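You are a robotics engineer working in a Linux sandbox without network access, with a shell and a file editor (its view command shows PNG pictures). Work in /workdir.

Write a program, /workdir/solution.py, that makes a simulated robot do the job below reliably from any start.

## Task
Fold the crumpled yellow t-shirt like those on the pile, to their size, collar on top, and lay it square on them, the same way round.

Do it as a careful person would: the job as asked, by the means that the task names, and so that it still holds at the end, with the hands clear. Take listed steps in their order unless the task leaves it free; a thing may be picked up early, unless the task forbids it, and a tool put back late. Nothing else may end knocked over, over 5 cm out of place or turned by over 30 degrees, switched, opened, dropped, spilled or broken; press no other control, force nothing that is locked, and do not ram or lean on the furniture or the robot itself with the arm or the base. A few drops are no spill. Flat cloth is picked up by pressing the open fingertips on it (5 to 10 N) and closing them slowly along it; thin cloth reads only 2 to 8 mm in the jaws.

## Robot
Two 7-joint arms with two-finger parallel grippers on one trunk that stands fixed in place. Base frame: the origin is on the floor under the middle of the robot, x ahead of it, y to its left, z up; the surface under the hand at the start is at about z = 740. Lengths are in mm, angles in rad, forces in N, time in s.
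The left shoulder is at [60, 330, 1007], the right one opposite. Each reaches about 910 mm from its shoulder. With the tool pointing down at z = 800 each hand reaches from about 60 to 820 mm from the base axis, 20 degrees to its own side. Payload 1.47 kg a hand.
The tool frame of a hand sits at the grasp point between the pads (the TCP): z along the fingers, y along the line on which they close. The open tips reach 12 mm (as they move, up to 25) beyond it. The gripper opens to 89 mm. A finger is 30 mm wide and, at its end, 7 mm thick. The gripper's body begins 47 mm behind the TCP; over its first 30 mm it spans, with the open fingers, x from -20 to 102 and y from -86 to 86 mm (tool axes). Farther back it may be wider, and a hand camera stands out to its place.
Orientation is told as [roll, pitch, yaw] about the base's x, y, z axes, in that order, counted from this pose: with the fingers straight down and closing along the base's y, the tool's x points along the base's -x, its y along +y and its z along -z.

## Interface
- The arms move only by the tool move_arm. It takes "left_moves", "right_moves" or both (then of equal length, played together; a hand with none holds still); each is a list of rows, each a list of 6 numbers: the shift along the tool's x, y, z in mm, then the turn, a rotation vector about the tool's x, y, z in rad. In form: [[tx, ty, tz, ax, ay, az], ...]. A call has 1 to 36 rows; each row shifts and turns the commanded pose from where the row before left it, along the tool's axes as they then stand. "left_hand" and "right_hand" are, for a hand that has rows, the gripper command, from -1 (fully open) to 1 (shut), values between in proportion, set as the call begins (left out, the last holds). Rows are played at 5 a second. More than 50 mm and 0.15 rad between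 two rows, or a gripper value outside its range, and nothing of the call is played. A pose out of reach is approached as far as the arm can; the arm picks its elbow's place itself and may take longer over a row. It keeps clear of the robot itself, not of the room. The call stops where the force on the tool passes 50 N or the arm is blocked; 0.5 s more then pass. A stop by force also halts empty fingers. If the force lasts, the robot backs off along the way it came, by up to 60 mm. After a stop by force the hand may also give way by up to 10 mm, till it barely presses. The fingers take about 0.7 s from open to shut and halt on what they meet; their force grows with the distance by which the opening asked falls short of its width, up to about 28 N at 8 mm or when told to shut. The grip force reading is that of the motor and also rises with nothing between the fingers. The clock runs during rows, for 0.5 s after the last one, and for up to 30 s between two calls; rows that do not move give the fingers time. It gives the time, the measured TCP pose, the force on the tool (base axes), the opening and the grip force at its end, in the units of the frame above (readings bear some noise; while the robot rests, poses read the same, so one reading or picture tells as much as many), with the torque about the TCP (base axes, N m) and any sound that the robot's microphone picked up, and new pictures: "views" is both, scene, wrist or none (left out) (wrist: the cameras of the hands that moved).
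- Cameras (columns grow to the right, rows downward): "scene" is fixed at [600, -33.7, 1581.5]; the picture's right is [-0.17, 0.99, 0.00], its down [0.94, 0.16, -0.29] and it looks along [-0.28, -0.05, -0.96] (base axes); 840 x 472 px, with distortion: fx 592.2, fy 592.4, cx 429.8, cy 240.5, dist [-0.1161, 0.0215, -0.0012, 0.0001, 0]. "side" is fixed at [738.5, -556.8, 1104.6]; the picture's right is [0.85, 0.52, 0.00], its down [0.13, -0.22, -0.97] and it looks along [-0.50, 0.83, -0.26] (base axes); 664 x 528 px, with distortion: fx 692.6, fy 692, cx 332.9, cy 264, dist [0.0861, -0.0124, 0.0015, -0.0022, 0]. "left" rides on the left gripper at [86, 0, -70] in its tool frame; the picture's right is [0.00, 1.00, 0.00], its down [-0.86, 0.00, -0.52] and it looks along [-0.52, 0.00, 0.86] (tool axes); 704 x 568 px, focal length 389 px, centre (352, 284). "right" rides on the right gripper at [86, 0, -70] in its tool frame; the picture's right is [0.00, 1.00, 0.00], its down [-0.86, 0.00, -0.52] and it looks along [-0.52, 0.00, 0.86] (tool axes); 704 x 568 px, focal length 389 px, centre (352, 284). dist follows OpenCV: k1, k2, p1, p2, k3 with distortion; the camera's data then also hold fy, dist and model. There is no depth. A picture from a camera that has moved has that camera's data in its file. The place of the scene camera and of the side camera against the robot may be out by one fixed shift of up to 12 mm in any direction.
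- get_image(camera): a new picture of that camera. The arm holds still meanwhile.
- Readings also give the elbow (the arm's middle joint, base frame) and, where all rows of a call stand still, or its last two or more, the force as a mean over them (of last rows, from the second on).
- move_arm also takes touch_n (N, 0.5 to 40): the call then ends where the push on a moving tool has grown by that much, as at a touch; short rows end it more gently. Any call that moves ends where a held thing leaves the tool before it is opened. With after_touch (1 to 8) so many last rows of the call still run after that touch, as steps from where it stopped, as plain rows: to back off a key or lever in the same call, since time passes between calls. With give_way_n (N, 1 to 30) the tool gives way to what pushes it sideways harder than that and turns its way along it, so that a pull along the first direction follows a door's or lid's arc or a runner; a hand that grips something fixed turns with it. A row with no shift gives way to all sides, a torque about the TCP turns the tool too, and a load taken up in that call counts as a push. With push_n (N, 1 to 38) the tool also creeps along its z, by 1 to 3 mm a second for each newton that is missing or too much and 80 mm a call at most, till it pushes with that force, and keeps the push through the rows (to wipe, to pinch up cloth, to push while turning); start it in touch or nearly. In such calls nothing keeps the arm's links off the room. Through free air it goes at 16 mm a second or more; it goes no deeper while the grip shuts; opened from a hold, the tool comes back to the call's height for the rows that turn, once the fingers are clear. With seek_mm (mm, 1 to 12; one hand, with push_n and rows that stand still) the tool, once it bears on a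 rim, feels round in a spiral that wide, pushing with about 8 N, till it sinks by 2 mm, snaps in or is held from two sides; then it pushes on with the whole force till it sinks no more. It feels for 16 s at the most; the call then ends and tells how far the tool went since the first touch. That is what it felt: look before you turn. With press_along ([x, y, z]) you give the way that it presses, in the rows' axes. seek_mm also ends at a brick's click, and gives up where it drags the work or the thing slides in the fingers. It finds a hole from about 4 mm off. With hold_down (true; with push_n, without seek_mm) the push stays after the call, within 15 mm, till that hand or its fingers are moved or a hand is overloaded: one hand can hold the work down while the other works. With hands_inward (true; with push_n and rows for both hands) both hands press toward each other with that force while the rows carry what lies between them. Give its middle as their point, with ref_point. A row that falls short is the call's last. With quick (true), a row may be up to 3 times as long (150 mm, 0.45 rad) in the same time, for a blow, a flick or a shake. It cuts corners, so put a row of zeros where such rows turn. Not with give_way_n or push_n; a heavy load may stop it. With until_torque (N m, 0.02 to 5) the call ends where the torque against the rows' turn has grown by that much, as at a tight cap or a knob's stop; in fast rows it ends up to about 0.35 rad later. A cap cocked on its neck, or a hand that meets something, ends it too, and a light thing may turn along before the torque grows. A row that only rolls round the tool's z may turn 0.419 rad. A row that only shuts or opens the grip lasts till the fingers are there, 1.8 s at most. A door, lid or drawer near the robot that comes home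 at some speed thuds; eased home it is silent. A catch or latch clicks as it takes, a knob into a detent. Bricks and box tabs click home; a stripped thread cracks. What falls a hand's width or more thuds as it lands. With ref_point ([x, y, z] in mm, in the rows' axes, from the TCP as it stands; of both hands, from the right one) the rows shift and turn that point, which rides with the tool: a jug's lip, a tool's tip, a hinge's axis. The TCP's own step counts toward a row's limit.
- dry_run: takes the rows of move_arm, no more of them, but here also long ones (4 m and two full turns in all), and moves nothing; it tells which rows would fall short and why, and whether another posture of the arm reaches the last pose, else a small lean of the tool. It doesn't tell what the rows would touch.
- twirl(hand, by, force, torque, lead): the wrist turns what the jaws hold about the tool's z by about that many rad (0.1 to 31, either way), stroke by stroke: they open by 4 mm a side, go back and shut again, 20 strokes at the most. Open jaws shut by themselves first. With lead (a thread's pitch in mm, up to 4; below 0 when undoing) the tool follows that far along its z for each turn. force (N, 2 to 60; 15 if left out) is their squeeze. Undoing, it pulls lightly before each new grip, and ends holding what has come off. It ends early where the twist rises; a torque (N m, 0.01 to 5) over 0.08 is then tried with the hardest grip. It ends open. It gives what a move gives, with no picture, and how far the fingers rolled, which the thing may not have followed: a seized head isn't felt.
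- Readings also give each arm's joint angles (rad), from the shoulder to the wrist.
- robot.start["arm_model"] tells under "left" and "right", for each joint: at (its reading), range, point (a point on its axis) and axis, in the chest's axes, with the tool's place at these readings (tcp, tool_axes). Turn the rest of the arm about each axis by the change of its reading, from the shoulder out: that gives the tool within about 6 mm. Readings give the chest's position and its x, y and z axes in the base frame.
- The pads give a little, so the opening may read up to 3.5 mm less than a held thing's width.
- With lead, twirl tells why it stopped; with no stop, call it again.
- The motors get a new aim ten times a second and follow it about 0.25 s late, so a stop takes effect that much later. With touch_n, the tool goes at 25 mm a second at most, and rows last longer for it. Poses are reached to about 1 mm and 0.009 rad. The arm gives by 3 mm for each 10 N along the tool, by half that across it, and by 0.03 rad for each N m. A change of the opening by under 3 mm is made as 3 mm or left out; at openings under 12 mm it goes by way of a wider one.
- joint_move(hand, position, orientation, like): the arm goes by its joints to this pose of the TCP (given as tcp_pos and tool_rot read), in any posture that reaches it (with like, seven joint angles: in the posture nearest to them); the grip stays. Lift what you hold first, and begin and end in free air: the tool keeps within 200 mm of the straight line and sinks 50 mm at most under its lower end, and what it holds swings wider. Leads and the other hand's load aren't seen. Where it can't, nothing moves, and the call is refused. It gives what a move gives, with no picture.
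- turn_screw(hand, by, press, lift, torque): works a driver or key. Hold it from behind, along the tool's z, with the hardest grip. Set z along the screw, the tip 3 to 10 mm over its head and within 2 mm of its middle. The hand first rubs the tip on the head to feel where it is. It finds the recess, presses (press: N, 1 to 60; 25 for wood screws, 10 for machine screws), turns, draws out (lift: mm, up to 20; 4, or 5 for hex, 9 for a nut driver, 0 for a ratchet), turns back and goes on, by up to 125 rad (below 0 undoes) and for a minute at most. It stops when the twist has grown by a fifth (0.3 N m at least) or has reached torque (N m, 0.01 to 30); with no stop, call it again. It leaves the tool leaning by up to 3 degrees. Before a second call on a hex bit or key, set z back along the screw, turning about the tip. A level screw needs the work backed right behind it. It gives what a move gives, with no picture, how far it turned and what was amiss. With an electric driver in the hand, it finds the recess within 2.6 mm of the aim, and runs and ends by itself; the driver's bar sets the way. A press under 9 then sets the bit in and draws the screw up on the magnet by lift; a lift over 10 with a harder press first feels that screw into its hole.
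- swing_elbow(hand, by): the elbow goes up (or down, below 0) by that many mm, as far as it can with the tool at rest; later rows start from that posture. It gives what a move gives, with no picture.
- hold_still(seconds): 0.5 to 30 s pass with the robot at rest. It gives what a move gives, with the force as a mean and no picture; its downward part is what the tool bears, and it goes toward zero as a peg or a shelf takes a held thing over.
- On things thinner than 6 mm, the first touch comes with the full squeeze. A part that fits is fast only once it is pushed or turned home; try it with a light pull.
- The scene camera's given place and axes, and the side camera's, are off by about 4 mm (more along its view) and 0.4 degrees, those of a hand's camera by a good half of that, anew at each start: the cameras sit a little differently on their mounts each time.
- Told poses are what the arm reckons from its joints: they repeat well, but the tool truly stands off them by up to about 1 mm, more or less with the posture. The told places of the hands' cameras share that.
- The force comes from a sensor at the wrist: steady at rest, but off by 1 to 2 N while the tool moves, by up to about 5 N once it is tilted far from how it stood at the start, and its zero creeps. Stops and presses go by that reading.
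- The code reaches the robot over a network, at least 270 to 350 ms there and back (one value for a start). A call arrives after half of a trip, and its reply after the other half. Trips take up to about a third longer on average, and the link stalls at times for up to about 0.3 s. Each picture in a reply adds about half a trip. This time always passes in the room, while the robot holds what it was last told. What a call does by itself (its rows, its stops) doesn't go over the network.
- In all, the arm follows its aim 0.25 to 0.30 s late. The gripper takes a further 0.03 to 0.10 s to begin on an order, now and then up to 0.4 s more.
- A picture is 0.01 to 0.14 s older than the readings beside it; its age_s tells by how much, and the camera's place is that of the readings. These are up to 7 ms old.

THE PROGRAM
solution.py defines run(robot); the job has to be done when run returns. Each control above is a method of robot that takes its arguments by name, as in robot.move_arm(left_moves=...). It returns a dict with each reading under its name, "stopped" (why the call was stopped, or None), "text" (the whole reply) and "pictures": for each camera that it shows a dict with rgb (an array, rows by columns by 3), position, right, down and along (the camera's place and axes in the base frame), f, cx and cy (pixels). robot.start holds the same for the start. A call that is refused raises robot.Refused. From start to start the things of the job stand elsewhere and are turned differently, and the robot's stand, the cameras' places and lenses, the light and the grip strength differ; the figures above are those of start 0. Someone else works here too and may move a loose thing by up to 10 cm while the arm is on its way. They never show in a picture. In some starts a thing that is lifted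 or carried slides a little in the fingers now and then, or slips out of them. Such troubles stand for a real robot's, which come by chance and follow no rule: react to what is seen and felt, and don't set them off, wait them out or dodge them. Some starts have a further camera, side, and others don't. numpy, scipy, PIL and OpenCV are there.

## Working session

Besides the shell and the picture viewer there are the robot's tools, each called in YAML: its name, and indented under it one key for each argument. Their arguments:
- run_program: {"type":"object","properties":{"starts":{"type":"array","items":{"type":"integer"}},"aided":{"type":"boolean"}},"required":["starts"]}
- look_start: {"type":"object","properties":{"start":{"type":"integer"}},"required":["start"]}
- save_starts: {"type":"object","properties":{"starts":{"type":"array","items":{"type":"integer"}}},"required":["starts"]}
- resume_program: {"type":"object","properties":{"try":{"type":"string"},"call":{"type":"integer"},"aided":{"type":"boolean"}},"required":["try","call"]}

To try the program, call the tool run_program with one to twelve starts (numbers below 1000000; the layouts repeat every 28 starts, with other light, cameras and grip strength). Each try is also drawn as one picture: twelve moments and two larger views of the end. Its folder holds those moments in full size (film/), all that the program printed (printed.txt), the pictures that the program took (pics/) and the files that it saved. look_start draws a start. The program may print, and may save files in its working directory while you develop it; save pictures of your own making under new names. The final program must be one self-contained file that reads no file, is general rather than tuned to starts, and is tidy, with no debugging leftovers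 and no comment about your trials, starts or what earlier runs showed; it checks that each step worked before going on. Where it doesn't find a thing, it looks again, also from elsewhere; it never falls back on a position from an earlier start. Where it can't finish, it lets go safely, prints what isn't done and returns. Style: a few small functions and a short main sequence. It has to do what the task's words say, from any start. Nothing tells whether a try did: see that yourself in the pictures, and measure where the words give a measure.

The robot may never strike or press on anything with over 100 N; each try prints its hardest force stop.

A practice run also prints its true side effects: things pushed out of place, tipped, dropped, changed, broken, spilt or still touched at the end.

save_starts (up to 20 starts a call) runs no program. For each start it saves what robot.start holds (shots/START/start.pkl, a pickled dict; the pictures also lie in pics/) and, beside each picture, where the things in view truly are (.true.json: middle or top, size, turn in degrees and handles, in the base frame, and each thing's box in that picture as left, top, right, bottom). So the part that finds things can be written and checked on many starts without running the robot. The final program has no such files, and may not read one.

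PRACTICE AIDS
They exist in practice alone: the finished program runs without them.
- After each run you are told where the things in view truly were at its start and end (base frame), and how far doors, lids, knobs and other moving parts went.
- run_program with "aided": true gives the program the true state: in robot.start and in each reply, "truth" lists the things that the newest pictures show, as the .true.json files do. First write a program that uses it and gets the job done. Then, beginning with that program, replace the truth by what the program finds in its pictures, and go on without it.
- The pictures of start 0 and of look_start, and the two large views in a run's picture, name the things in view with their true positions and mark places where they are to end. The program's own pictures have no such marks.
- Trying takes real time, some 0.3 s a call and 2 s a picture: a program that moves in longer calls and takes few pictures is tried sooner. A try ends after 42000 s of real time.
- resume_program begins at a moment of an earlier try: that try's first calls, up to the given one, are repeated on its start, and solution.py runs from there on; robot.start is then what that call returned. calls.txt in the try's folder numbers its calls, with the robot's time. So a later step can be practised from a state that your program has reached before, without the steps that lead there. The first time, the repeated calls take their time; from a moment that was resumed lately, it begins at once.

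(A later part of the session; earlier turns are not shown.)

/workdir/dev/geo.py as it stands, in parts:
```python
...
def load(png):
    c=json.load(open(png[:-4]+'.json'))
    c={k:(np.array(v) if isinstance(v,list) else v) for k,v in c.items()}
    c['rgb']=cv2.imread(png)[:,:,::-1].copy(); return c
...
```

```bash
cd /workdir; cat dev/harness.py dev/var.py dev/mk2.sh dev/bang.sh dev/sum.sh dev/zoom.py dev/crop.py dev/show.py
```

```text
# ======== dev harness
import time, pickle, os, re, inspect
LOG = open('log.txt', 'a')
def log(*a): print(*[np.round(x, 2).tolist() if isinstance(x, (np.ndarray, float, np.floating)) else x for x in a], file=LOG, flush=True)
START = int((re.findall(r'start(\d+)', os.getcwd()) or [0])[0]); LAYOUT = START % 28
PILES={0:(491,-438),1:(491,-338),2:(541,-338),3:(491,-538),4:(541,-488),5:(491,-338),6:(541,-338),7:(441,-88),8:(491,-438),9:(441,-488),10:(491,-638),11:(491,-438),12:(441,-338),13:(591,-438),14:(491,-238),15:(491,-438),16:(541,-388),17:(441,-388),18:(491,-638),19:(491,-438),20:(491,-488),21:(441,-188),22:(441,-288),23:(591,-538),24:(441,-388),25:(491,-438),26:(591,-438),27:(641,-288)}
HEAPS={0: [562, -3, 540, 141], 1: [471, 67, 450, 211], 2: [632, 141, 648, 287], 3: [516, -102, 565, 35], 4: [522, -3, 507, 143], 5: [496, 166, 501, 312], 6: [533, 54, 526, 200], 7: [487, 427, 527, 568], 8: [483, -25, 492, 120], 9: [428, -56, 420, 90], 10: [554, -242, 545, -96], 11: [583, -15, 606, 130], 12: [484, 50, 461, 194], 13: [581, -29, 596, 117], 14: [471, 208, 438, 350], 15: [520, -47, 480, 94], 16: [561, 4, 604, 144], 17: [553, 94, 503, 231], 18: [572, -162, 621, -24], 19: [462, -10, 412, 127], 20: [475, -86, 416, 48], 21: [472, 316, 452, 460], 22: [410, 160, 458, 298], 23: [598, -144, 624, 0], 24: [508, 65, 566, 199], 25: [473, -4, 530,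 130], 26: [594, -13, 647, 123], 27: [645, 217, 638, 363]}
D = dict(n=0, k=0, t0=time.time(), truth={}, expect=None)
def where():
    names = [f.function for f in inspect.stack(0)[1:]]
    names = names[:names.index('job')] if 'job' in names else names
    return '.'.join(n for n in names[::-1] if n not in ('note', 'move', 'keep', 'stay', 'carry', 'see_shirt', 'see_body', 'run', 'snap') and n[0] != '<')
def take(rep):
    for t in rep.get('truth') or []: D['truth'][t['name'].replace('folded ', '').split()[0]] = t
def note(arms, rep, hands, text=True):
    L = arms.read
    log(f"[{D['n']}] {'L%d ' % LAYOUT if GHOST else ''}{where()} t={L['t']}",
        *[f"| {h[0]} {np.round(arms.at[h][:3]).astype(int).tolist()} {np.round(arms.at[h][3:],2).tolist()} F{L[h+'_ft_force']} o{L[h+'_opening']}" + (f" J{np.round(L[h+'_joint angles'],1).tolist()}" if GHOST else '') for h in hands])
    extra = [l for l in rep.get('text', '').split('\n') if text and not l.startswith(('left_', 'right_', 't:', 'chest')) and 'joints allow' not in l and 'so far' not in l and 'as much as was asked' not in l]
    if extra: log('      !', ' / '.join(extra).replace('out of reach, approached as far as the arm can', '')[:400])
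    y = D['truth'].get('yellow')
    if y and not GHOST: log('      truth', np.array(y['own_corners']).astype(int).tolist(), 'neck', np.array(y['neck']).astype(int).tolist(), 'top', y['top_z'], 'open', y['lies_open'])
def save(arms, pictures, name):
    D['k'] += 1
    pics = {c: dict(p, rgb=cv2.imencode('.jpg', p['rgb'], [1, 97])[1]) for c, p in pictures.items()}
    pickle.dump(dict(pictures=pics, truth=D['truth'], call=D['n'], pose=arms.at), open(f"v{D['k']:02d}_{name}.pkl", 'wb'))
def keep(arms, pictures):
    if not GHOST: save(arms, dict(zip(HANDS[-len(pictures):], pictures)), where().split('.')[-1].strip('_'))
def snap(arms, name):
    if not GHOST and 'side' in arms.robot.start['pictures']: save(arms, arms.robot.get_image(camera='side')['pictures'], name)
def expect(*a): D['expect'] = a
def ghost_mask():
    e = D['expect']; m = np.zeros(GRID.shape[:2], np.uint8)
    if isinstance(e[0], str) and e[0] == 'heap':
        c, t = np.array(HEAPS[LAYOUT], float).reshape(2, 2); poly = place([*c, bearing(t - c)], [(146, 0), (0, 100), (-100, 0), (0, -100)])
    elif isinstance(e[0], str) and e[0] == 'tail': poly = place([*e[1], 0.6], [(-20, 0), (100, 70), (100, -70)])
    elif isinstance(e[0], str) and e[0] == 'laid': poly = place(e[1], [(140, 250), (200, 169), (475, 169), (475, -169), (200, -169), (140, -250)])
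    elif isinstance(e[0], str): poly = place(e[1], [(0, 108), (240, 108), (240, -108), (0, -108)])
    else:
        half = {s: np.array([*PATTERN, (475, 169)] if h > 150 else [*PATTERN[:4], (30, h), (475, h)]) * [1, s] for s, h in e[1].items()}
        poly = place(e[0], np.vstack([half[1], half[-1][::-1]]))
    cv2.fillPoly(m, [np.int32(np.round((poly - GRID[0, 0]) / CELL))[:, ::-1].copy()], 1)
    return m > 0
class Proxy:
    def __init__(s, r): s.r = r; s.start = r.start; s.Refused = r.Refused; take(r.start)
    def __getattr__(s, name):
        def call(**kw):
            rep = getattr(s.r, name)(**kw); D['n'] += 1; take(rep); return rep
        return call
_run = run
def job(robot): _run(robot)
def run(robot):
    global LAYOUT, TABLE, PILE_HEIGHT
    log('variant', V); p = Proxy(robot)
    if not GHOST: return job(p)
    TABLE = 800.0; PILE_HEIGHT = 20.0
    for LAYOUT in GHOSTS[START]:
        job(p); p.start = dict(p.start, **{k: v for k, v in p.get_image(camera='left').items() if k != 'pictures'})
        p.start.update({k: v for k, v in p.hold_still(seconds=0.5).items() if k != 'pictures'})
GHOST = False
ORDER = [0, 1, 2, 5, 6, 8, 11, 12, 16, 17, 19, 24]
K = ORDER.index(START) if START in ORDER else START
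V = dict(zip(('dz', 'du'), [(0, 10), (25, 40), (-25, 0), (-10, 60), (40, 10), (15, -20)][K % 6]), wipe=K % 2 == 0, retilt=K // 2 % 2 == 0)
GHOSTS = {27: [0, 2, 7], 55: [12, 13, 10], 83: [14, 23, 27]}
#!/bin/bash
# mk2.sh final | mk2.sh real | mk2.sh ghost   (variants in dev/var.py)
cd /workdir
if [ "$1" = final ]; then grep -v '#DEV$' dev/main.py > solution.py
else cat dev/main.py dev/harness.py dev/var.py > solution.py; [ "$1" = ghost ] && echo "GHOST = True" >> solution.py; fi
python3 -m py_compile solution.py && echo built
#!/bin/bash
for d in /workdir/runs/$1_*; do grep -v '^ *truth' $d/log.txt | grep -B1 -E '^ +!' | grep -v '^--' | sed -E 's/F\[[^]]*\] o[0-9.]+//g; s/ t=[0-9.]+//; s/the arm would meet/meets/g; s/; the commanded pose.*//; s/row [0-9]+ \(row/(row/g; s/, /,/g; s/  +/ /g' | if [ -z "$4" ]; then sed -E 's/J\[[^]]*\]//g'; else cat; fi | awk '/^ !/{print prev $0; prev=""; next}{prev=$0}' | cut -c1-${3:-250} | head -${2:-4} | sed "s/^/${d##*start}: /"; done
#!/bin/bash
for d in $(ls -d /workdir/runs/$1_* | sort -t t -k3 -n); do echo ${d##*start} $(grep -E "^($2)" $d/log.txt | sed -E "s/np.float[0-9]+//g; s/([0-9]\.[0-9]{2})[0-9]+/\1/g; s/([0-9]{2})\.[0-9]+/\1/g; s/ +/ /g; s/'//g; s/, /,/g; s/: /:/g" | tr '\n' ' ' | cut -c1-${3:-300}); done
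import sys
sys.path.insert(0,'/workdir/dev')
from show import *
def zoom(f,half=300,s=1.0,z=745):
    d=lp(f)
    if not any(c in d['pictures'] for c in('left','right')): return list(d['pictures'].values())[0]['rgb'][:,:,::-1].copy()
    t=d['truth']['yellow']; c=t['centre']
    if c[2]>785: z=805
    x=(c[0]-half,c[0]+half); y=(c[1]-half,c[1]+half)
    p=min([p for k,p in d['pictures'].items() if k in('left','right')],key=lambda p:abs(p['position'][1]-c[1]))
    im=mosaic(d,x,y,s,z) if half>200 else ortho(p,z,x,y,s)
    im=np.clip(im*(170/np.percentile(im[...,0],97)*1.25),0,255).astype(np.uint8)
    im=grid(im,x,y,s)
    for i,p in enumerate(t['own_corners']+[t['neck']]):
        q=(int((y[1]-p[1])/s),int((x[1]-p[0])/s)); cv2.circle(im,q,2,(255,0,255),-1); cv2.putText(im,'AB12N'[i],q,0,0.5,(255,0,255),1)
    cv2.putText(im,f"top {t['top_z']:.0f} open {t['lies_open']}",(5,im.shape[0]-6),0,0.5/s**.5,(255,255,255),1)
    return im[:,:,::-1].copy()
if __name__=='__main__':
    half=int(sys.argv[4]); w=int(sys.argv[3]); fs=sys.argv[5:]
    mont([zoom(f,half,2*half/w) for f in fs],sys.argv[1],int(sys.argv[2]),w,[f.replace('runs/','')[:-4] for f in fs])
import sys
sys.path.insert(0,'/workdir/dev')
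from show import *
# crop.py OUT cols w half what(neck|centre|0..3) files : raw-ish ortho from the single best camera
out,cols,w,half,what=sys.argv[1],int(sys.argv[2]),int(sys.argv[3]),int(sys.argv[4]),sys.argv[5]; ims=[]
for f in sys.argv[6:]:
    d=lp(f); P=d['pictures']
    if 'side' in P or 'scene' in P: ims.append(list(P.values())[0]['rgb'][:,:,::-1].copy()); continue
    t=d['truth']['yellow']; c=np.array(t[what] if what in t else t['own_corners'][int(what)],float)
    z=t['centre'][2]+12
    p=min(P.values(),key=lambda p:abs(p['position'][1]-c[1])); s=2*half/w
    x=(c[0]-half,c[0]+half); y=(c[1]-half,c[1]+half)
    im=ortho(p,z,x,y,s); im=np.clip(im*(212/np.percentile(im[...,0],97)),0,255).astype(np.uint8)
    im=grid(im,x,y,s,50)
    cv2.putText(im,f"top {t['top_z']:.0f}",(5,im.shape[0]-6),0,0.5,(255,255,255),1)
    ims.append(im[:,:,::-1].copy())
mont(ims,out,cols,w,[f.replace('runs/','')[:-4] for f in sys.argv[6:]])
import sys,glob,os,re
sys.path.insert(0,'/workdir/dev')
from geo import *
from mont import mont
def mosaic(d,x,y,s=1.0,z=743):
    pics=[p for c,p in d['pictures'].items() if c in('left','right')]
    acc=None
    X,Y=np.meshgrid(np.arange(x[1],x[0],-s),np.arange(y[1],y[0],-s),indexing='ij')
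    best=np.full(X.shape,-1e9); out=np.zeros(X.shape+(3,),np.uint8)
    for p in pics:
        uv=project(p,np.stack([X,Y,np.full_like(X,z)],-1)).astype(np.float32)
        im=cv2.remap(p['rgb'],uv[...,0],uv[...,1],cv2.INTER_LINEAR)
        ok=(uv[...,0]>0)&(uv[...,0]<703)&(uv[...,1]>0)&(uv[...,1]<567)
        fing=(uv[...,1]>345)&(abs(uv[...,0]-352)>135)
        sc=np.where(ok,-np.hypot(X-p['position'][0],Y-p['position'][1])-2000*fing,-1e9)
        m=sc>best; out[m]=im[m]; best=np.maximum(best,sc)
    return out
def lp(f):
    d=pickle.load(open(f,'rb'))
    for p in d['pictures'].values():
        if p['rgb'].ndim<3: p['rgb']=cv2.imdecode(p['rgb'],1)
    return d
def panel(f,s=1.6):
    d=lp(f)
    if not any(c in d['pictures'] for c in('left','right')):
        return list(d['pictures'].values())[0]['rgb'][:,:,::-1].copy()
    st=int(re.search(r'start(\d+)',f).group(1))%28
    px,py=PILE[st]; x=(px-290,px+370); y=(py-130,py+800)
    im=grid(mosaic(d,x,y,s),x,y,s)
    t=(d.get('truth') or {}).get('yellow')
    if t:
        for i,p in enumerate(t['own_corners']+[t['neck']]):
            c=(int((y[1]-p[1])/s),int((x[1]-p[0])/s)); cv2.circle(im,c,3,(255,0,255),-1); cv2.putText(im,'AB12N'[i],c,0,0.5,(255,0,255),1)
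    return im[:,:,::-1].copy()
PILE={0:(491,-438),1:(491,-338),2:(541,-338),3:(491,-538),4:(541,-488),5:(491,-338),6:(541,-338),7:(441,-88),8:(491,-438),9:(441,-488),10:(491,-638),11:(491,-438),12:(441,-338),13:(591,-438),14:(491,-238),15:(491,-438),16:(541,-388),17:(441,-388),18:(491,-638),19:(491,-438),20:(491,-488),21:(441,-188),22:(441,-288),23:(591,-538),24:(441,-388),25:(491,-438),26:(591,-438),27:(641,-288)}
if __name__=='__main__':
    fs=sys.argv[4:]
    mont([panel(f) for f in fs],sys.argv[1],int(sys.argv[2]),int(sys.argv[3]),[f.replace('runs/','')[:-4] for f in fs])
```

```bash
cd /workdir; ls runs/019_start0 runs/019_start16 runs/019_start2; cat dev/geo.py dev/mont.py; python3 dev/zoom.py /tmp/a.png 4 400 330 runs/019_start{0,1,2,5,6,8,11,12,16,17,19,24}/v*fold_sides.pkl 2>&1 | tail -3; ls runs/019_start*/v*fold_sides.pkl | wc -l
```

```text
runs/019_start0:
calls.txt
film
film.png
log.txt
pics
printed.txt
solution.py
v01_init.pkl
v02_take_sleeves.pkl
v03_take_sleeves.pkl
v04_open_collar.pkl
v05_up.pkl
v06_fold_sides.pkl
v07_over.pkl
v08_fold_sides.pkl

runs/019_start16:
calls.txt
film
film.png
log.txt
pics
printed.txt
solution.py
v01_init.pkl
v02_take_sleeves.pkl
v03_take_sleeves.pkl
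v04_open_collar.pkl
v05_up.pkl
v06_fold_sides.pkl
v07_over.pkl
v08_fold_sides.pkl
v09_over.pkl
v10_fold_sides.pkl
v11_half.pkl
v12_stack.pkl
v13_spine.pkl
v14_on.pkl
v15_stack.pkl
v16_end.pkl

runs/019_start2:
calls.txt
film
film.png
log.txt
pics
printed.txt
solution.py
v01_init.pkl
v02_take_sleeves.pkl
v03_take_sleeves.pkl
v04_open_collar.pkl
v05_up.pkl
v06_fold_sides.pkl
v07_over.pkl
v08_fold_sides.pkl
v09_over.pkl
v10_fold_sides.pkl
v11_half.pkl
v12_stack.pkl
v13_spine.pkl
v14_on.pkl
v15_stack.pkl
v16_end.pkl
import numpy as np, cv2, json, pickle
def load(png):
    c=json.load(open(png[:-4]+'.json'))
    c={k:(np.array(v) if isinstance(v,list) else v) for k,v in c.items()}
    c['rgb']=cv2.imread(png)[:,:,::-1].copy(); return c
def project(c,P):
    d=np.asarray(P,float)-c['position']; z=d@c['along']
    zz=np.where(z>1,z,np.nan)
    x=d@c['right']/zz; y=d@c['down']/zz
    if 'dist' in c:
        k1,k2,p1,p2,k3=c['dist']; r=x*x+y*y; g=1+k1*r+k2*r*r+k3*r**3
        g=np.where(r<1.2,g,np.nan)
        x,y=x*g+2*p1*x*y+p2*(r+2*x*x), y*g+p1*(r+2*y*y)+2*p2*x*y
    return np.nan_to_num(np.stack([c['cx']+c['f']*x,c['cy']+c.get('fy',c['f'])*y],-1),nan=-99)
def ortho(c,z=742,x=(150,1100),y=(-800,600),s=1.0):
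    # rows: x decreasing (far at top); cols: y decreasing (left at left)
    X,Y=np.meshgrid(np.arange(x[1],x[0],-s),np.arange(y[1],y[0],-s),indexing='ij')
    uv=project(c,np.stack([X,Y,np.full_like(X,z)],-1)).astype(np.float32)
    return cv2.remap(c['rgb'],uv[...,0],uv[...,1],cv2.INTER_LINEAR)
def grid(im,x,y,s=1.0,d=100):
    im=im.copy()
    for v in range(int(np.ceil(x[0]/d))*d,int(x[1]),d):
        r=int((x[1]-v)/s); cv2.line(im,(0,r),(12,r),(255,0,0),1); cv2.putText(im,str(v),(14,r+4),0,0.4,(255,0,0),1)
        for w in range(int(np.ceil(y[0]/d))*d,int(y[1]),d): cv2.circle(im,(int((y[1]-w)/s),r),1,(255,0,0),-1)
    for w in range(int(np.ceil(y[0]/d))*d,int(y[1]),d):
        c=int((y[1]-w)/s); cv2.line(im,(c,0),(c,12),(255,0,0),1); cv2.putText(im,str(w),(c-12,24),0,0.4,(255,0,0),1)
    return im
import sys,cv2,numpy as np
def mont(files,out,cols=4,w=480,labels=None):
    ims=[]
    for i,f in enumerate(files):
        im=cv2.imread(f) if isinstance(f,str) else f
        h=int(im.shape[0]*w/im.shape[1])
        im=cv2.resize(im,(w,h),interpolation=cv2.INTER_AREA)
        lab=labels[i] if labels else (f if isinstance(f,str) else str(i))
        cv2.putText(im,str(lab)[-40:],(4,16),cv2.FONT_HERSHEY_SIMPLEX,0.5,(0,0,255),1,cv2.LINE_AA)
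        ims.append(im)
    H=max(i.shape[0] for i in ims)
    ims=[np.pad(i,((0,H-i.shape[0]),(0,0),(0,0))) for i in ims]
    while len(ims)%cols: ims.append(np.zeros_like(ims[0]))
    cv2.imwrite(out,np.vstack([np.hstack(ims[i:i+cols]) for i in range(0,len(ims),cols)]))
if __name__=='__main__':
    mont(sys.argv[4:],sys.argv[1],int(sys.argv[2]),int(sys.argv[3]))
21
```

View /workdir/start0/pics/000_scene.png

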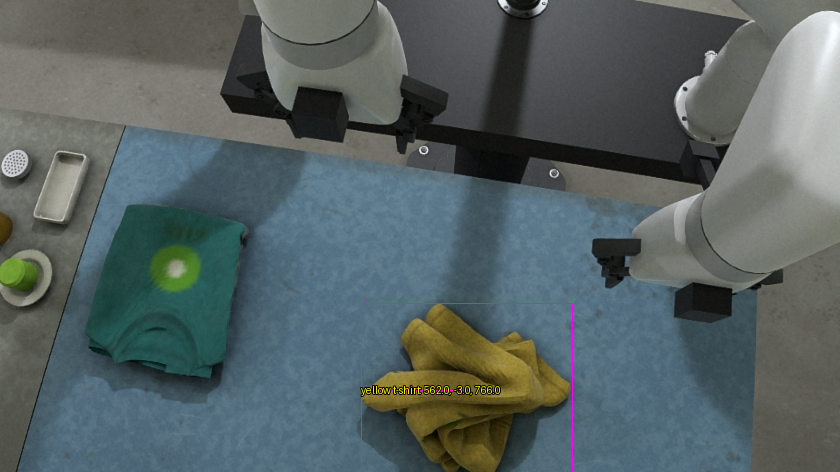

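```bash
cd /workdir; python3 dev/zoom.py /tmp/a.png 4 400 330 runs/019_start{0,1,2,5,6,8,11,12,16,17,19,24}/v0[56]_fold_sides.pkl 2>&1 | tail -3; python3 dev/zoom.py /tmp/b.png 4 400 330 runs/019_start{0,1,2,5,6,8,11,12}/v04_open_collar.pkl; dev/sum.sh 019 'variant|fold |body|width' 220
```

```text
0 variant {dz:0,du:10,wipe:True,retilt:True} width 495 fold 131 body [274,52,0.03] 9.67 7.19 body [274,-44,-0.0] 10 4.48
1 variant {dz:25,du:40,wipe:False,retilt:True} width 512 fold 149 body [280,62,0.03] 14 11
2 variant {dz:-25,du:0,wipe:True,retilt:False} width 491 fold 148 body [313,66,0.04] 7.36 8.89 body [314,-31,0.03] 8.05 4.38 body [317,-2.11,-0.04] 7.88 9.13
5 variant {dz:-10,du:60,wipe:False,retilt:False} width 487 fold 143 body [323,64,-0.01] 10 17
6 variant {dz:40,du:10,wipe:True,retilt:True} width 510 fold 137 body [327,71,0.03] 7.23 13
8 variant {dz:15,du:-20,wipe:False,retilt:True} width 488 fold 149 body [323,-2.57,0.19] 12 15
11 variant {dz:0,du:10,wipe:True,retilt:False} width 499 fold 118 body [266,46,0.02] 11 4.55
12 variant {dz:25,du:40,wipe:False,retilt:False} width 505 fold 122 body [285,24,0.11] 15 12
16 variant {dz:-25,du:0,wipe:True,retilt:True} width 490 fold 125 body [285,84,-0.02] 3.91 5.94 body [297,-62,-0.08] 4.05 8.43 body [297,-62,-0.03] 1.97 13
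17 variant {dz:-10,du:60,wipe:False,retilt:True} width 497 fold 153 body [279,41,-0.03] 10 8.63
19 variant {dz:40,du:10,wipe:True,retilt:False} width 513 fold 145 body [271,41,0.03] 8.0 4.23 body [276,-39,-0.04] 4.28 9.05 body [281,-30,-0.12] 4.46 14
24 variant {dz:15,du:-20,wipe:False,retilt:False} width 517 fold 121 body [256,23,-0.01] 2.34 7.73 body [269,-22,-0.05] 2.08 5.63 body [272,13,-0.11] 3.42 13
```

View /tmp/a.png

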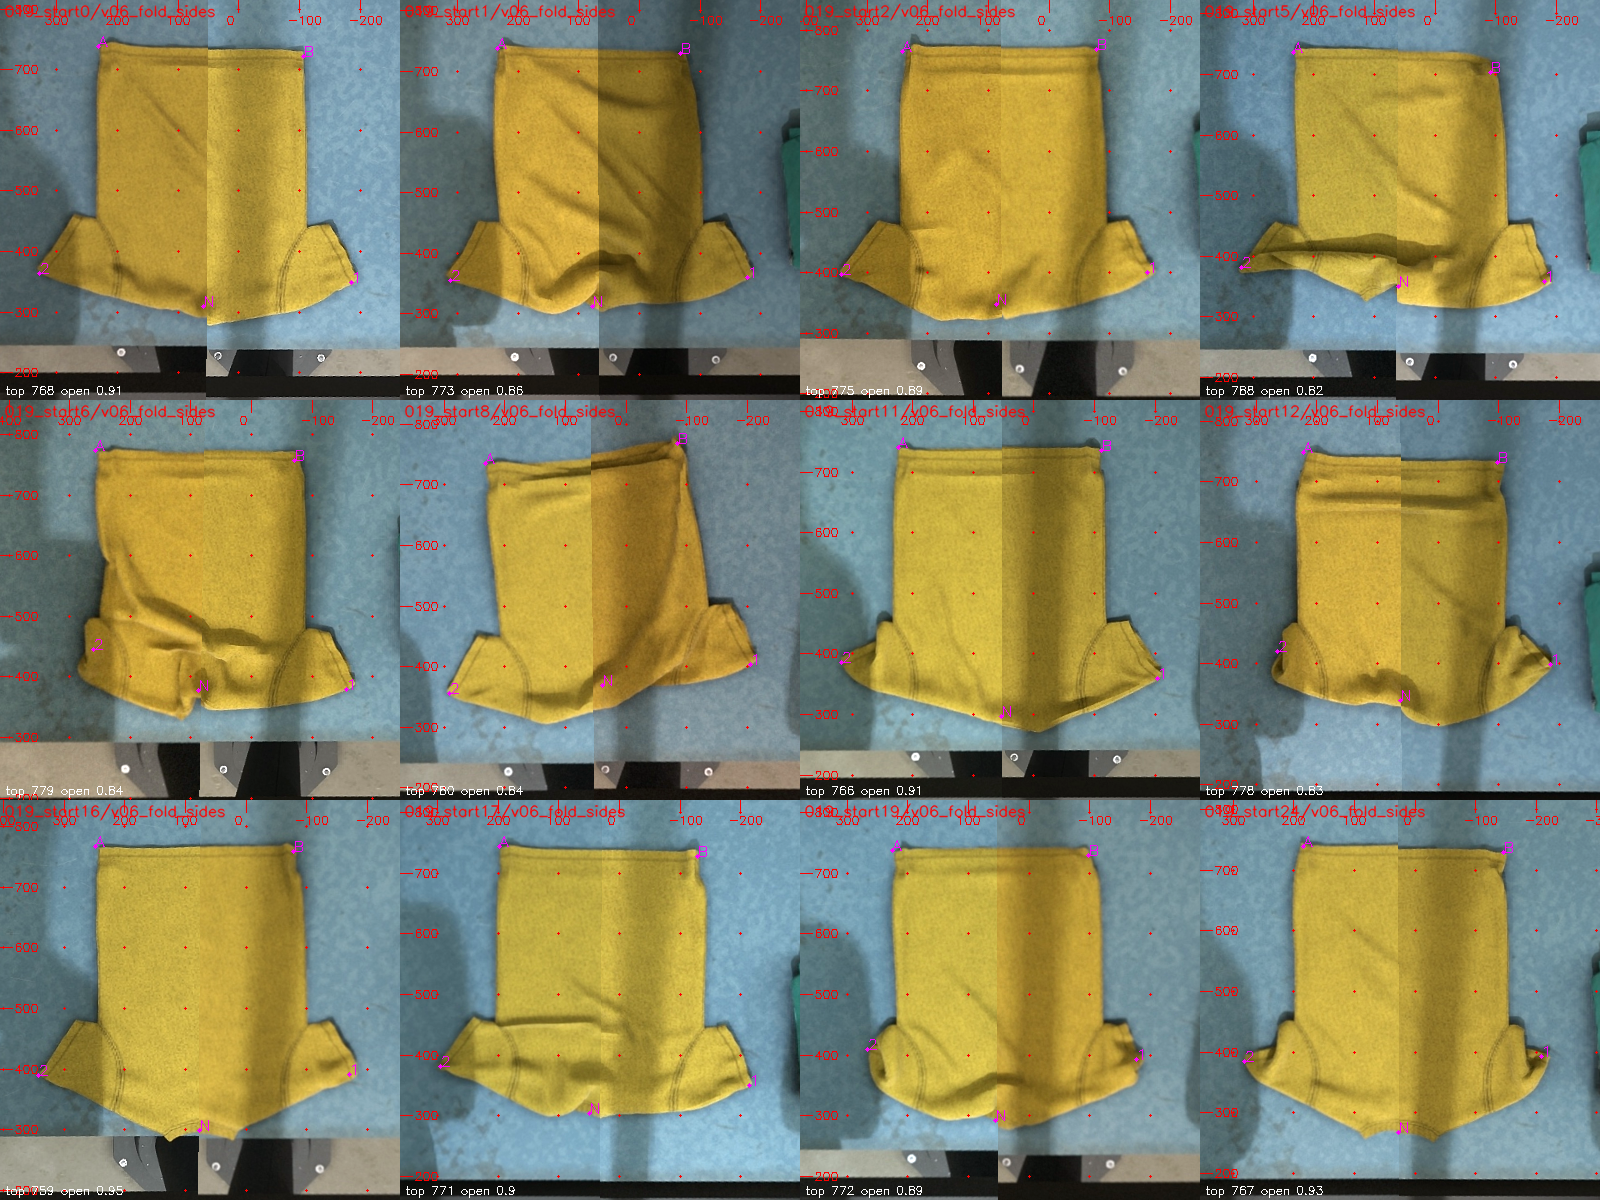

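View /tmp/b.png

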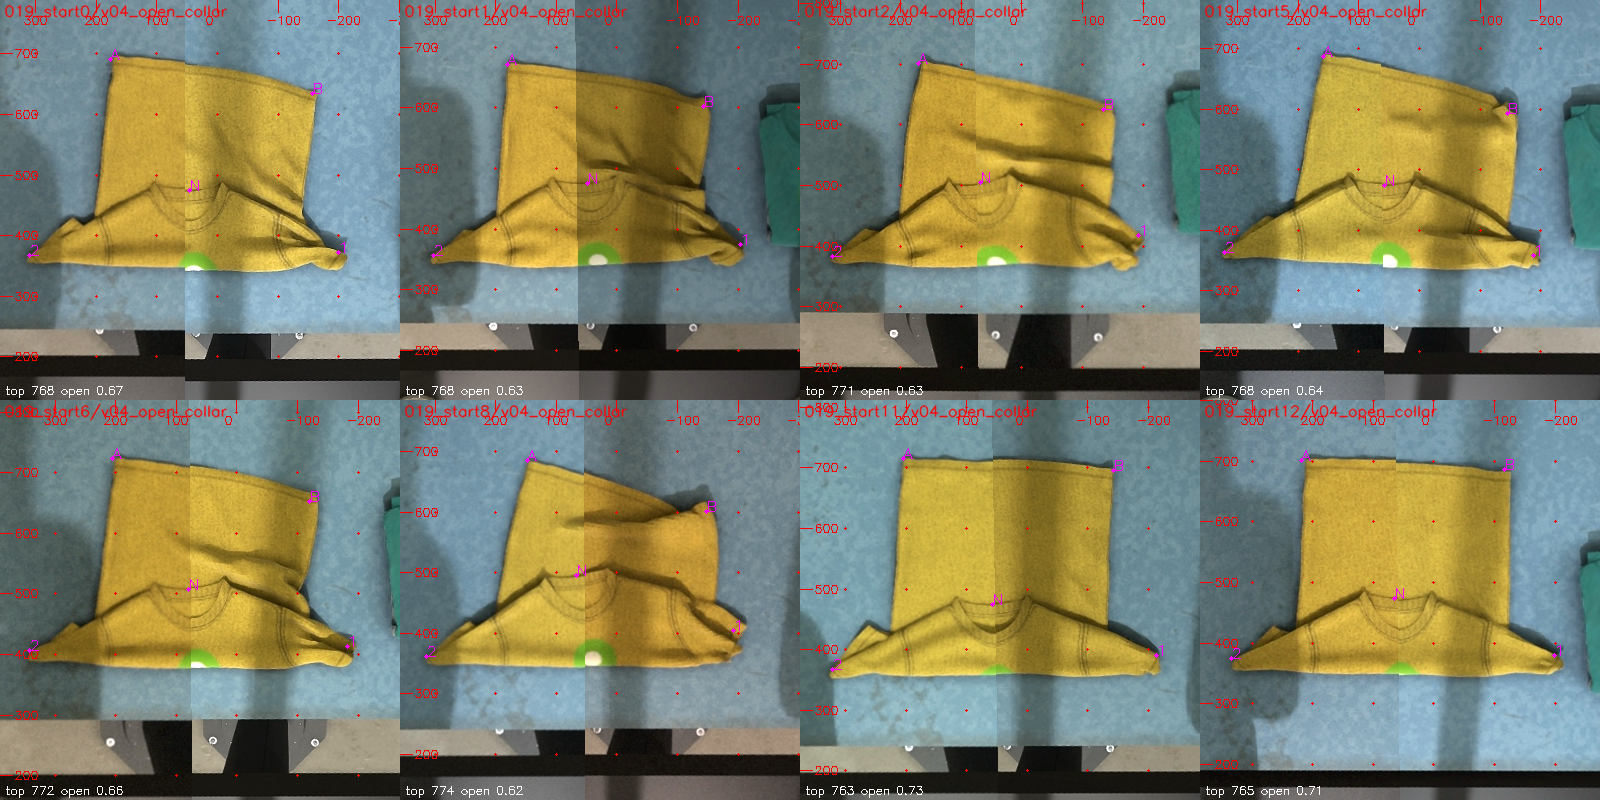

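```bash
cd /workdir; python3 dev/zoom.py /tmp/a.png 4 400 270 $(for s in 2 16 19 24; do ls runs/019_start$s/v*_fold_sides.pkl | tail -2; ls runs/019_start$s/v*_stack.pkl; done) 2>&1 | tail -3; for s in 2 16 19 24; do grep truth runs/019_start$s/log.txt | tail -1;  grep -E '^(room|spine|turn)' runs/019_start$s/log.txt | tr '\n' ' ' | sed 's/np.float64//g' | cut -c1-200; echo; done; grep -v truth runs/019_start16/log.txt | grep '^\[' | awk '{print $2, $3}' | tr '\n' ';' | cut -c1-3000
```

```text
      truth [[637, -226, 790], [587, -392, 785], [530, -331, 802], [525, -383, 802]] neck [617, -333, 791] top 824.0 open 0.27
room [538.52, -335.93] [299.52, 78.76] spine 200.65 {'left': (100.02413706476929), 'right': (-95.27497883681698)} turn 0.0 

      truth [[658, -331, 797], [637, -433, 797], [512, -347, 803], [521, -386, 794]] neck [610, -372, 792] top 819.0 open 0.29
room [537.0, -385.0] [298.0, 78.0] spine 206.69 {'left': (85.64267758196344), 'right': (-103.77462016335357)} turn 0.0 

      truth [[587, -404, 789], [579, -475, 791], [457, -426, 793], [453, -473, 800]] neck [556, -468, 802] top 819.0 open 0.26
room [488.37, -433.16] [270.0, 53.69] spine 202.83 {'left': (105.30638745999316), 'right': (-75.5238526030413)} turn 0.0 

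      truth [[561, -322, 785], [544, -441, 794], [409, -394, 798], [400, -436, 790]] neck [528, -402, 794] top 822.0 open 0.26
room [439.0, -386.0] [270.0, 29.0] spine 204.83 {'left': (82.34260327355703), 'right': (-108.45861844128801)} turn 0.0 

__init__.look t=3.7;take_sleeves.look t=7.1;take_sleeves t=10.3;take_sleeves.pinch t=16.8;take_sleeves.pinch t=18.2;take_sleeves.pinch t=24.1;take_sleeves t=28.6;take_sleeves t=33.4;take_sleeves.look t=36.0;take_sleeves t=39.5;take_sleeves.pinch t=41.8;take_sleeves.pinch t=43.2;take_sleeves.pinch t=44.6;take_sleeves.pinch t=46.5;lay_out t=50.4;lay_out t=57.5;lay_out t=62.6;lay_out.release t=63.8;lay_out.release t=65.3;open_collar.look.unwind t=69.1;open_collar.look t=75.1;open_collar.pinch t=80.6;open_collar.pinch t=82.0;open_collar.pinch t=83.5;open_collar.pinch t=89.3;open_collar t=94.0;open_collar t=99.2;open_collar.release t=100.7;open_collar.release t=102.2;fold_sides.look t=105.6;fold_sides.fold_side.pinch t=111.0;fold_sides.fold_side.pinch t=112.5;fold_sides.fold_side.pinch t=113.9;fold_sides.fold_side.pinch t=115.4;fold_sides.fold_side.pinch t=121.2;fold_sides.fold_side t=128.2;fold_sides.fold_side.release t=130.0;fold_sides.fold_side.release t=131.6;fold_sides.fold_side t=135.1;fold_sides.fold_side t=138.1;fold_sides.fold_side.release t=139.3;fold_sides.fold_side.release t=140.9;fold_sides.look t=144.6;fold_sides.fold_side.pinch t=149.8;fold_sides.fold_side.pinch t=151.2;fold_sides.fold_side.pinch t=157.1;fold_sides.fold_side t=162.1;fold_sides.fold_side.release t=163.8;fold_sides.fold_side.release t=166.1;fold_sides.fold_side t=169.0;fold_sides.fold_side t=171.2;fold_sides.fold_side.release t=172.5;fold_sides.fold_side.release t=174.0;fold_sides.look t=178.1;fold_half.pinch t=183.2;fold_half.pinch t=184.7;fold_half.pinch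 t=186.9;fold_half t=196.7;fold_half.release t=198.6;fold_half.release t=201.8;stack.look t=207.1;stack t=214.5;stack.pinch t=217.7;stack.pinch t=219.2;stack.pinch t=221.2;stack t=225.5;stack t=231.0;stack t=237.7;stack.release t=239.4;stack.release t=241.7;stack t=244.7;stack.look.unwind t=249.4;stack.look t=251.0;
```

View /tmp/a.png

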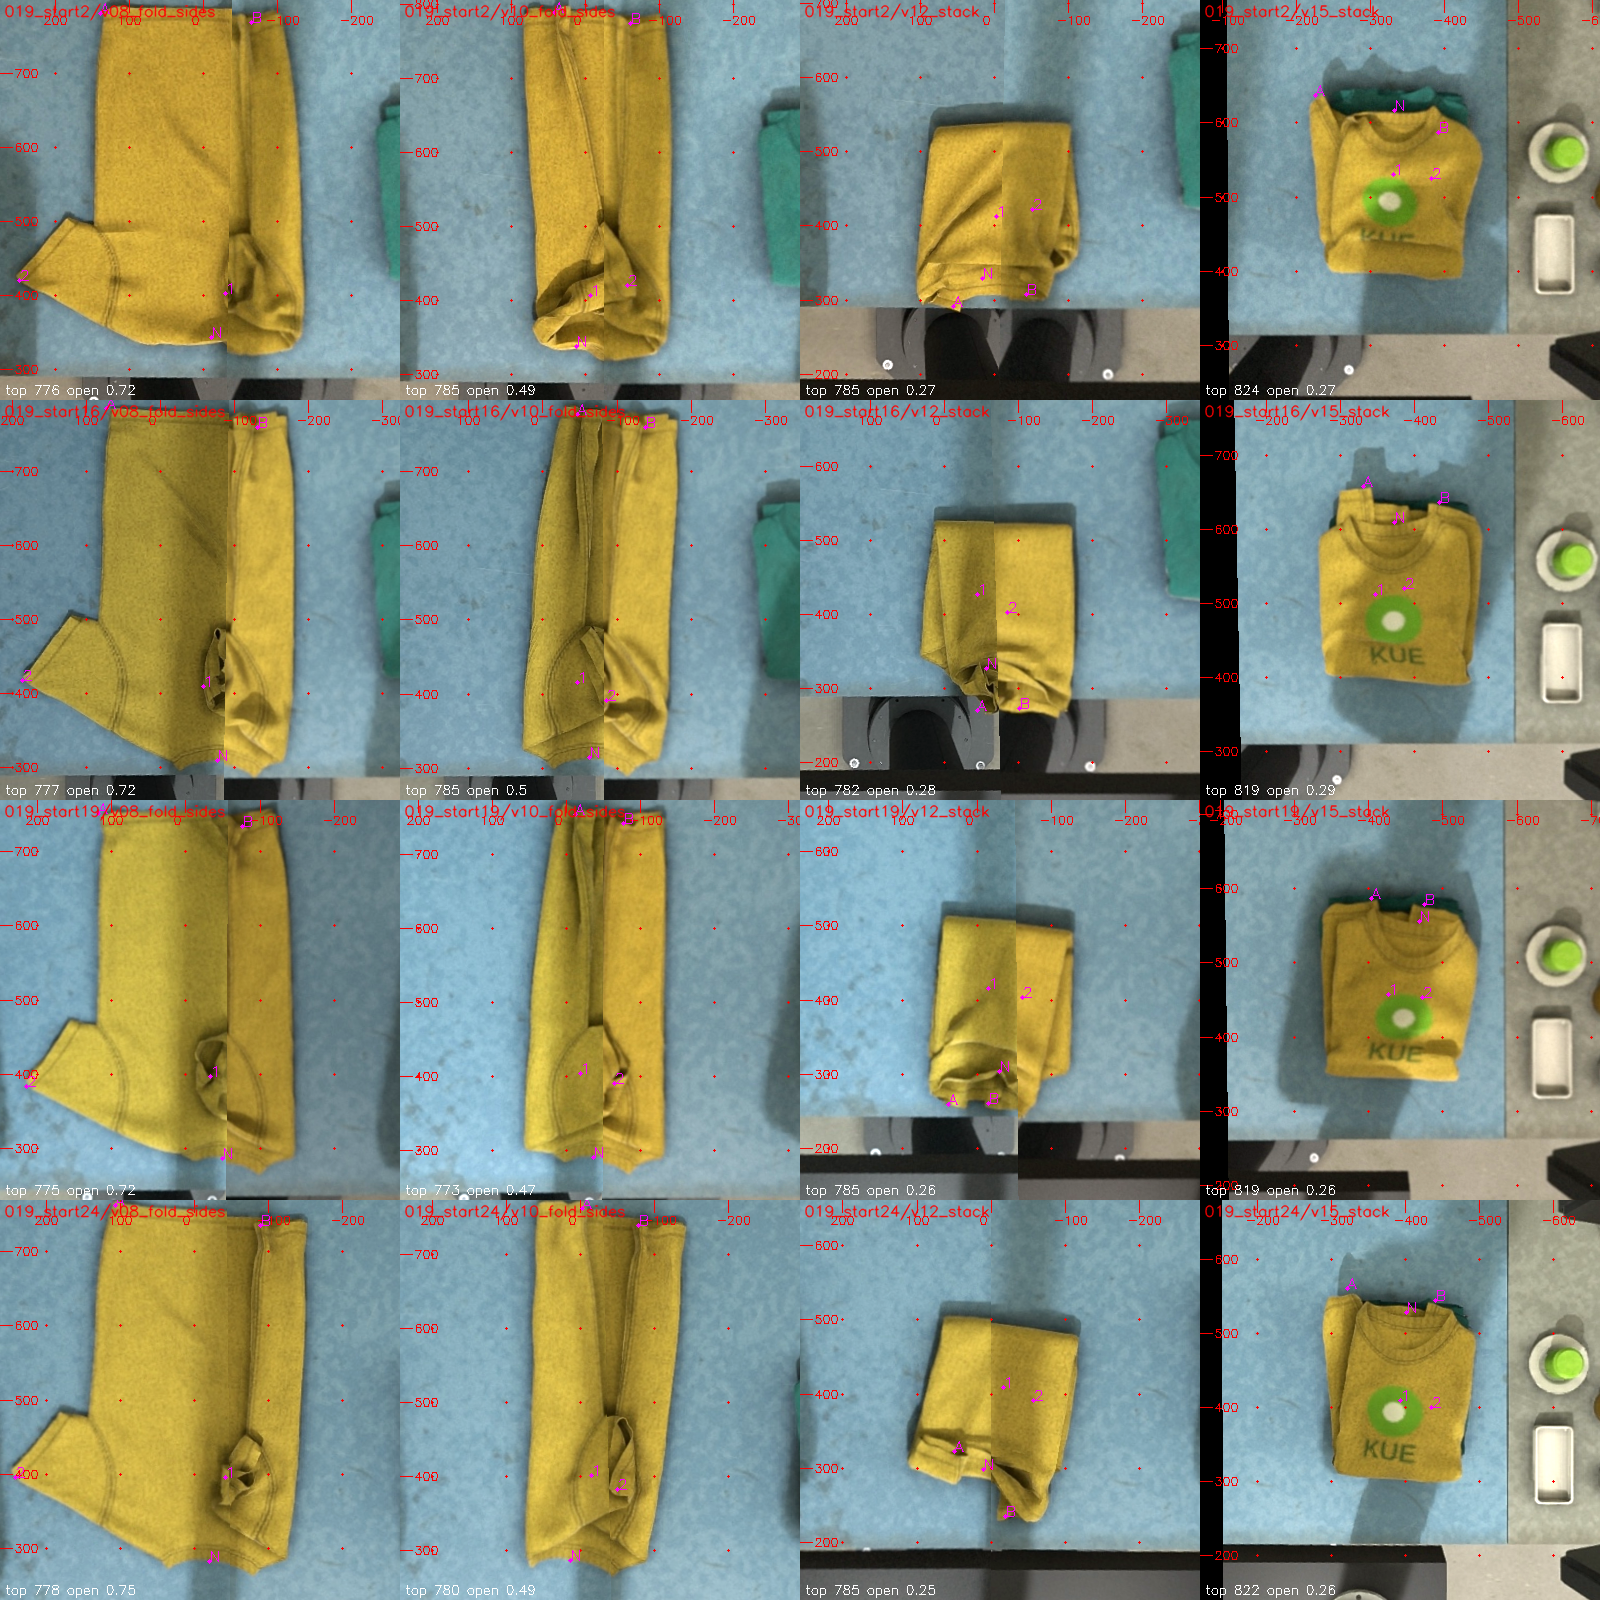

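```bash
cd /workdir; python3 - <<'E'
import pickle,glob
for r in ['019_start19','019_start24','019_start2']:
    fs=sorted(glob.glob(f'runs/{r}/v*.pkl'))
    for f in (fs[0],fs[-1]):
        d=pickle.load(open(f,'rb'))
        for k,t in d['truth'].items():
            if r=='019_start19' and f==fs[0] or 'pile' in t['name'] or 'shirt' in t['name'] and k!='yellow': print(r,f[-12:],str({a:b for a,b in t.items() if a!='box'})[:420])
E
cat runs/019_start19/printed.txt | tail -5 | cut -c1-600; ls runs/017_start*/v*spine* runs/017_start*/v*on.pkl 2>/dev/null | tr '\n' ' '; dev/sum.sh 017 variant 150
```

```text
019_start19 v01_init.pkl {'name': 'yellow t-shirt', 'centre': [462.0, -10.0, 766.0], 'corners': [[559.0, 61.0, 743.0], [400.0, 126.0, 748.0], [356.0, -83.0, 745.0], [513.0, -134.0, 769.0]], 'top_z': 820.0, 'own_corners': [[418.0, -50.0, 746.0], [427.0, 3.0, 742.0], [483.0, -38.0, 741.0], [412.0, 127.0, 747.0]], 'lies_open': 0.21, 'neck': [487.0, 40.0, 742.0]}
019_start19 v01_init.pkl {'name': 'folded teal t-shirt', 'centre': [491.0, -438.0, 771.0], 'size': [215.0, 244.0, 21.0], 'yaw': -89.0, 'tilt': 0, 'foot_top_z': [761.0, 781.0]}
019_start19 /v16_end.pkl {'name': 'folded teal t-shirt', 'centre': [487.0, -437.0, 771.0], 'size': [215.0, 244.0, 21.0], 'yaw': -88.0, 'tilt': 0, 'foot_top_z': [761.0, 781.0]}
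019_start19 /v16_end.pkl {'name': 'folded grey t-shirt', 'centre': [485.0, -445.0, 750.0], 'size': [215.0, 244.0, 21.0], 'yaw': -91.0, 'tilt': 0, 'foot_top_z': [738.0, 762.0]}
019_start24 v01_init.pkl {'name': 'folded teal t-shirt', 'centre': [441.0, -388.0, 771.0], 'size': [215.0, 244.0, 21.0], 'yaw': -89.0, 'tilt': 0, 'foot_top_z': [761.0, 781.0]}
019_start24 v01_init.pkl {'name': 'folded grey t-shirt', 'centre': [439.0, -396.0, 750.0], 'size': [215.0, 244.0, 21.0], 'yaw': -91.0, 'tilt': 0, 'foot_top_z': [738.0, 762.0]}
019_start24 /v16_end.pkl {'name': 'folded teal t-shirt', 'centre': [441.0, -388.0, 771.0], 'size': [215.0, 244.0, 21.0], 'yaw': -89.0, 'tilt': 0, 'foot_top_z': [761.0, 781.0]}
019_start24 /v16_end.pkl {'name': 'folded grey t-shirt', 'centre': [439.0, -396.0, 750.0], 'size': [215.0, 244.0, 21.0], 'yaw': -91.0, 'tilt': 0, 'foot_top_z': [738.0, 762.0]}
019_start2 v01_init.pkl {'name': 'folded teal t-shirt', 'centre': [541.0, -338.0, 771.0], 'size': [215.0, 244.0, 21.0], 'yaw': -89.0, 'tilt': 0, 'foot_top_z': [761.0, 781.0]}
019_start2 v01_init.pkl {'name': 'folded grey t-shirt', 'centre': [539.0, -346.0, 750.0], 'size': [215.0, 244.0, 21.0], 'yaw': -91.0, 'tilt': 0, 'foot_top_z': [738.0, 762.0]}
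019_start2 /v16_end.pkl {'name': 'folded teal t-shirt', 'centre': [541.0, -338.0, 771.0], 'size': [215.0, 244.0, 21.0], 'yaw': -89.0, 'tilt': 0, 'foot_top_z': [761.0, 781.0]}
019_start2 /v16_end.pkl {'name': 'folded grey t-shirt', 'centre': [539.0, -346.0, 750.0], 'size': [215.0, 244.0, 21.0], 'yaw': -91.0, 'tilt': 0, 'foot_top_z': [738.0, 762.0]}
runs/017_start0/v10_spine.pkl runs/017_start12/v12_spine.pkl runs/017_start19/v10_spine.pkl 0 variant {high:350,over:60,AS:-0.72,single:True}
1 variant {high:385,over:40,AS:-0.72,single:False}
2 variant {high:335,over:140,AS:-0.37,single:True}
5 variant {high:350,over:60,AS:-0.72,single:False}
6 variant {high:385,over:40,AS:-0.37,single:True}
8 variant {high:335,over:140,AS:-0.72,single:False}
11 variant {high:350,over:60,AS:-0.72,single:True}
12 variant {high:385,over:40,AS:-0.72,single:False}
16 variant {high:335,over:140,AS:-0.37,single:True}
17 variant {high:350,over:60,AS:-0.37,single:False}
19 variant {high:385,over:40,AS:-0.37,single:True}
24 variant {high:335,over:140,AS:-0.37,single:False}
```

```bash
cd /workdir; tail -22 runs/019_start0/log.txt | grep -v truth | cut -c1-420; tail -3 runs/019_start0/calls.txt | cut -c1-300; python3 - <<'E'
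import pickle
import glob
f=glob.glob('/workdir/shots/0/start.pkl')
d=pickle.load(open(f[0],'rb'))
for h in ('left','right'):
    m=d['arm_model'][h]
    print(h, m.keys() if isinstance(m,dict) else type(m))
    print(str(m)[:1300])
E
```

```text
      ! missed ['left', 'right']
[59] fold_sides.fold_side.pinch t=157.1 | l [401, 207, 819] [-0.08, 0.24, 0.0] F[-0.1, 0.0, -0.3] o41.6 | r [711, 55, 865] [0.18, 0.41, 0.0] F[0.2, 0.2, 0.4] o42.1
      ! right hand : row 1 (row 1: joint 1 at its end (1 is at the shoulder); short by 35.0 mm and 0.07 rad)
[60] fold_sides.fold_side.pinch t=158.3 | l [402, 207, 815] [-0.08, 0.24, 0.0] F[0.0, 0.0, -0.5] o41.6 | r [713, 54, 862] [0.18, 0.41, 0.0] F[0.0, 0.2, 0.0] o42.1
      ! right hand : row 2 (row 2: joint 1 at its end (1 is at the shoulder); short by 0.0 mm and 0.0 rad)
[61] fold_sides.fold_side.pinch t=159.7 | l [403, 207, 809] [-0.08, 0.24, 0.0] F[0.1, -0.1, -0.4] o41.6 | r [715, 53, 858] [0.18, 0.41, 0.0] F[0.0, -0.1, 0.2] o42.1
      ! right hand : row 2 (row 2: joint 1 at its end (1 is at the shoulder); short by 0.0 mm and 0.0 rad)
[62] fold_sides.fold_side.pinch t=161.0 | l [404, 207, 804] [-0.08, 0.24, 0.0] F[0.2, -0.3, -0.5] o41.6 | r [717, 52, 855] [0.18, 0.41, 0.0] F[-0.2, 0.2, 0.2] o42.1
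      ! right hand : row 2 (row 2: joint 1 at its end (1 is at the shoulder); short by 0.0 mm and 0.0 rad)
[63] fold_sides.fold_side.pinch t=162.5 | l [405, 206, 802] [-0.08, 0.24, 0.0] F[0.2, -0.2, -0.4] o0.0 | r [717, 51, 853] [0.18, 0.41, 0.0] F[0.2, 0.3, 0.3] o0.0
      ! missed ['left', 'right']
      ! setback the fingers didn't catch the cloth
[64] release t=164.0 | l [405, 206, 802] [-0.08, 0.24, 0.0] F[0.0, -0.4, -0.5] o29.9 | r [717, 51, 853] [0.18, 0.41, 0.0] F[0.1, 0.3, 0.1] o29.9
[65] release t=166.5 | l [394, 207, 906] [-0.08, 0.24, 0.0] F[0.0, -0.2, -0.8] o29.9 | r [699, 47, 955] [0.18, 0.41, 0.0] F[-0.2, 0.1, 0.1] o29.9
      ! right hand : row 3 (row 3: joint 1 at its end (1 is at the shoulder); short by 5.0 mm and 0.0 rad)
63 162.5 s move_arm
64 164.0 s move_arm
65 166.5 s move_arm
left dict_keys(['at', 'range', 'point', 'axis', 'slides', 'tcp', 'tool_axes'])
{'at': [0.68993, -0.23614, -0.24138, 2.1382, -0.05917, 1.23342, -2.66774], 'range': [[-3.05433, 3.05433], [-2.02458, 2.05949], [-3.05433, 3.05433], [-0.05236, 3.15905], [-3.05433, 3.05433], [-1.65806, 3.10669], [-3.05433, 3.05433]], 'point': [[60.0, 330.0, 0.0], [60.0, 330.0, 0.0], [7.1, 373.6, 284.9], [53.3, 351.8, 296.8], [365.7, 196.5, 256.5], [365.7, 196.5, 256.5], [433.3, 161.7, 159.5]], 'axis': [[0.0, 0.0, -1.0], [0.6365, 0.7713, 0.0], [0.1805, -0.149, -0.9722], [0.4387, 0.8969, -0.056], [-0.8394, 0.4312, 0.3308], [0.4569, 0.8895, -0.0002], [-0.0001, 0.0003, 1.0]], 'slides': [False, False, False, False, False, False, False], 'tcp': [433.3, 161.7, 9.7], 'tool_axes': [[-1.0, 0.0007, -0.0001], [0.0007, 1.0, -0.0003], [0.0001, -0.0003, -1.0]]}
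right dict_keys(['at', 'range', 'point', 'axis', 'slides', 'tcp', 'tool_axes'])
{'at': [1.00897, -0.46688, -0.35832, 2.08514, -0.15743, 1.49819, -2.44364], 'range': [[-3.05433, 3.05433], [-2.02458, 2.05949], [-3.05433, 3.05433], [-0.05236, 3.15905], [-3.05433, 3.05433], [-1.65806, 3.10669], [-3.05433, 3.05433]], 'point': [[60.0, -330.0, 0.0], [60.0, -330.0, 0.0], [-10.3, -441.6, 261.7], [28.7, -414.2, 283.8], [302.6, -200.6, 335.3], [302.6, -200.6, 335.3], [360.7, -151.6, 238.3]], 'axis': [[0.0, 0.0, 1.0], [-0.8463, 0.5328, 0.0], [-0.2398, -0.3809, 0.893], [-0.6257, 0.764, 0.1578], [0.7642, 0.6409, -0.0725], [-0.6425, 0.7663, 0.0015], [-0.001, 0.0012, -1.0]], 'slides': [False, False, False, False, False, False, False], 'tcp': [360.6, -151.5, 88.5], 'tool_axes': [[-1.0, 0.0002, 0.001], [0.0002, 1.0, 0.0012], [-0.001, 0.0012, -1.0]]}
```

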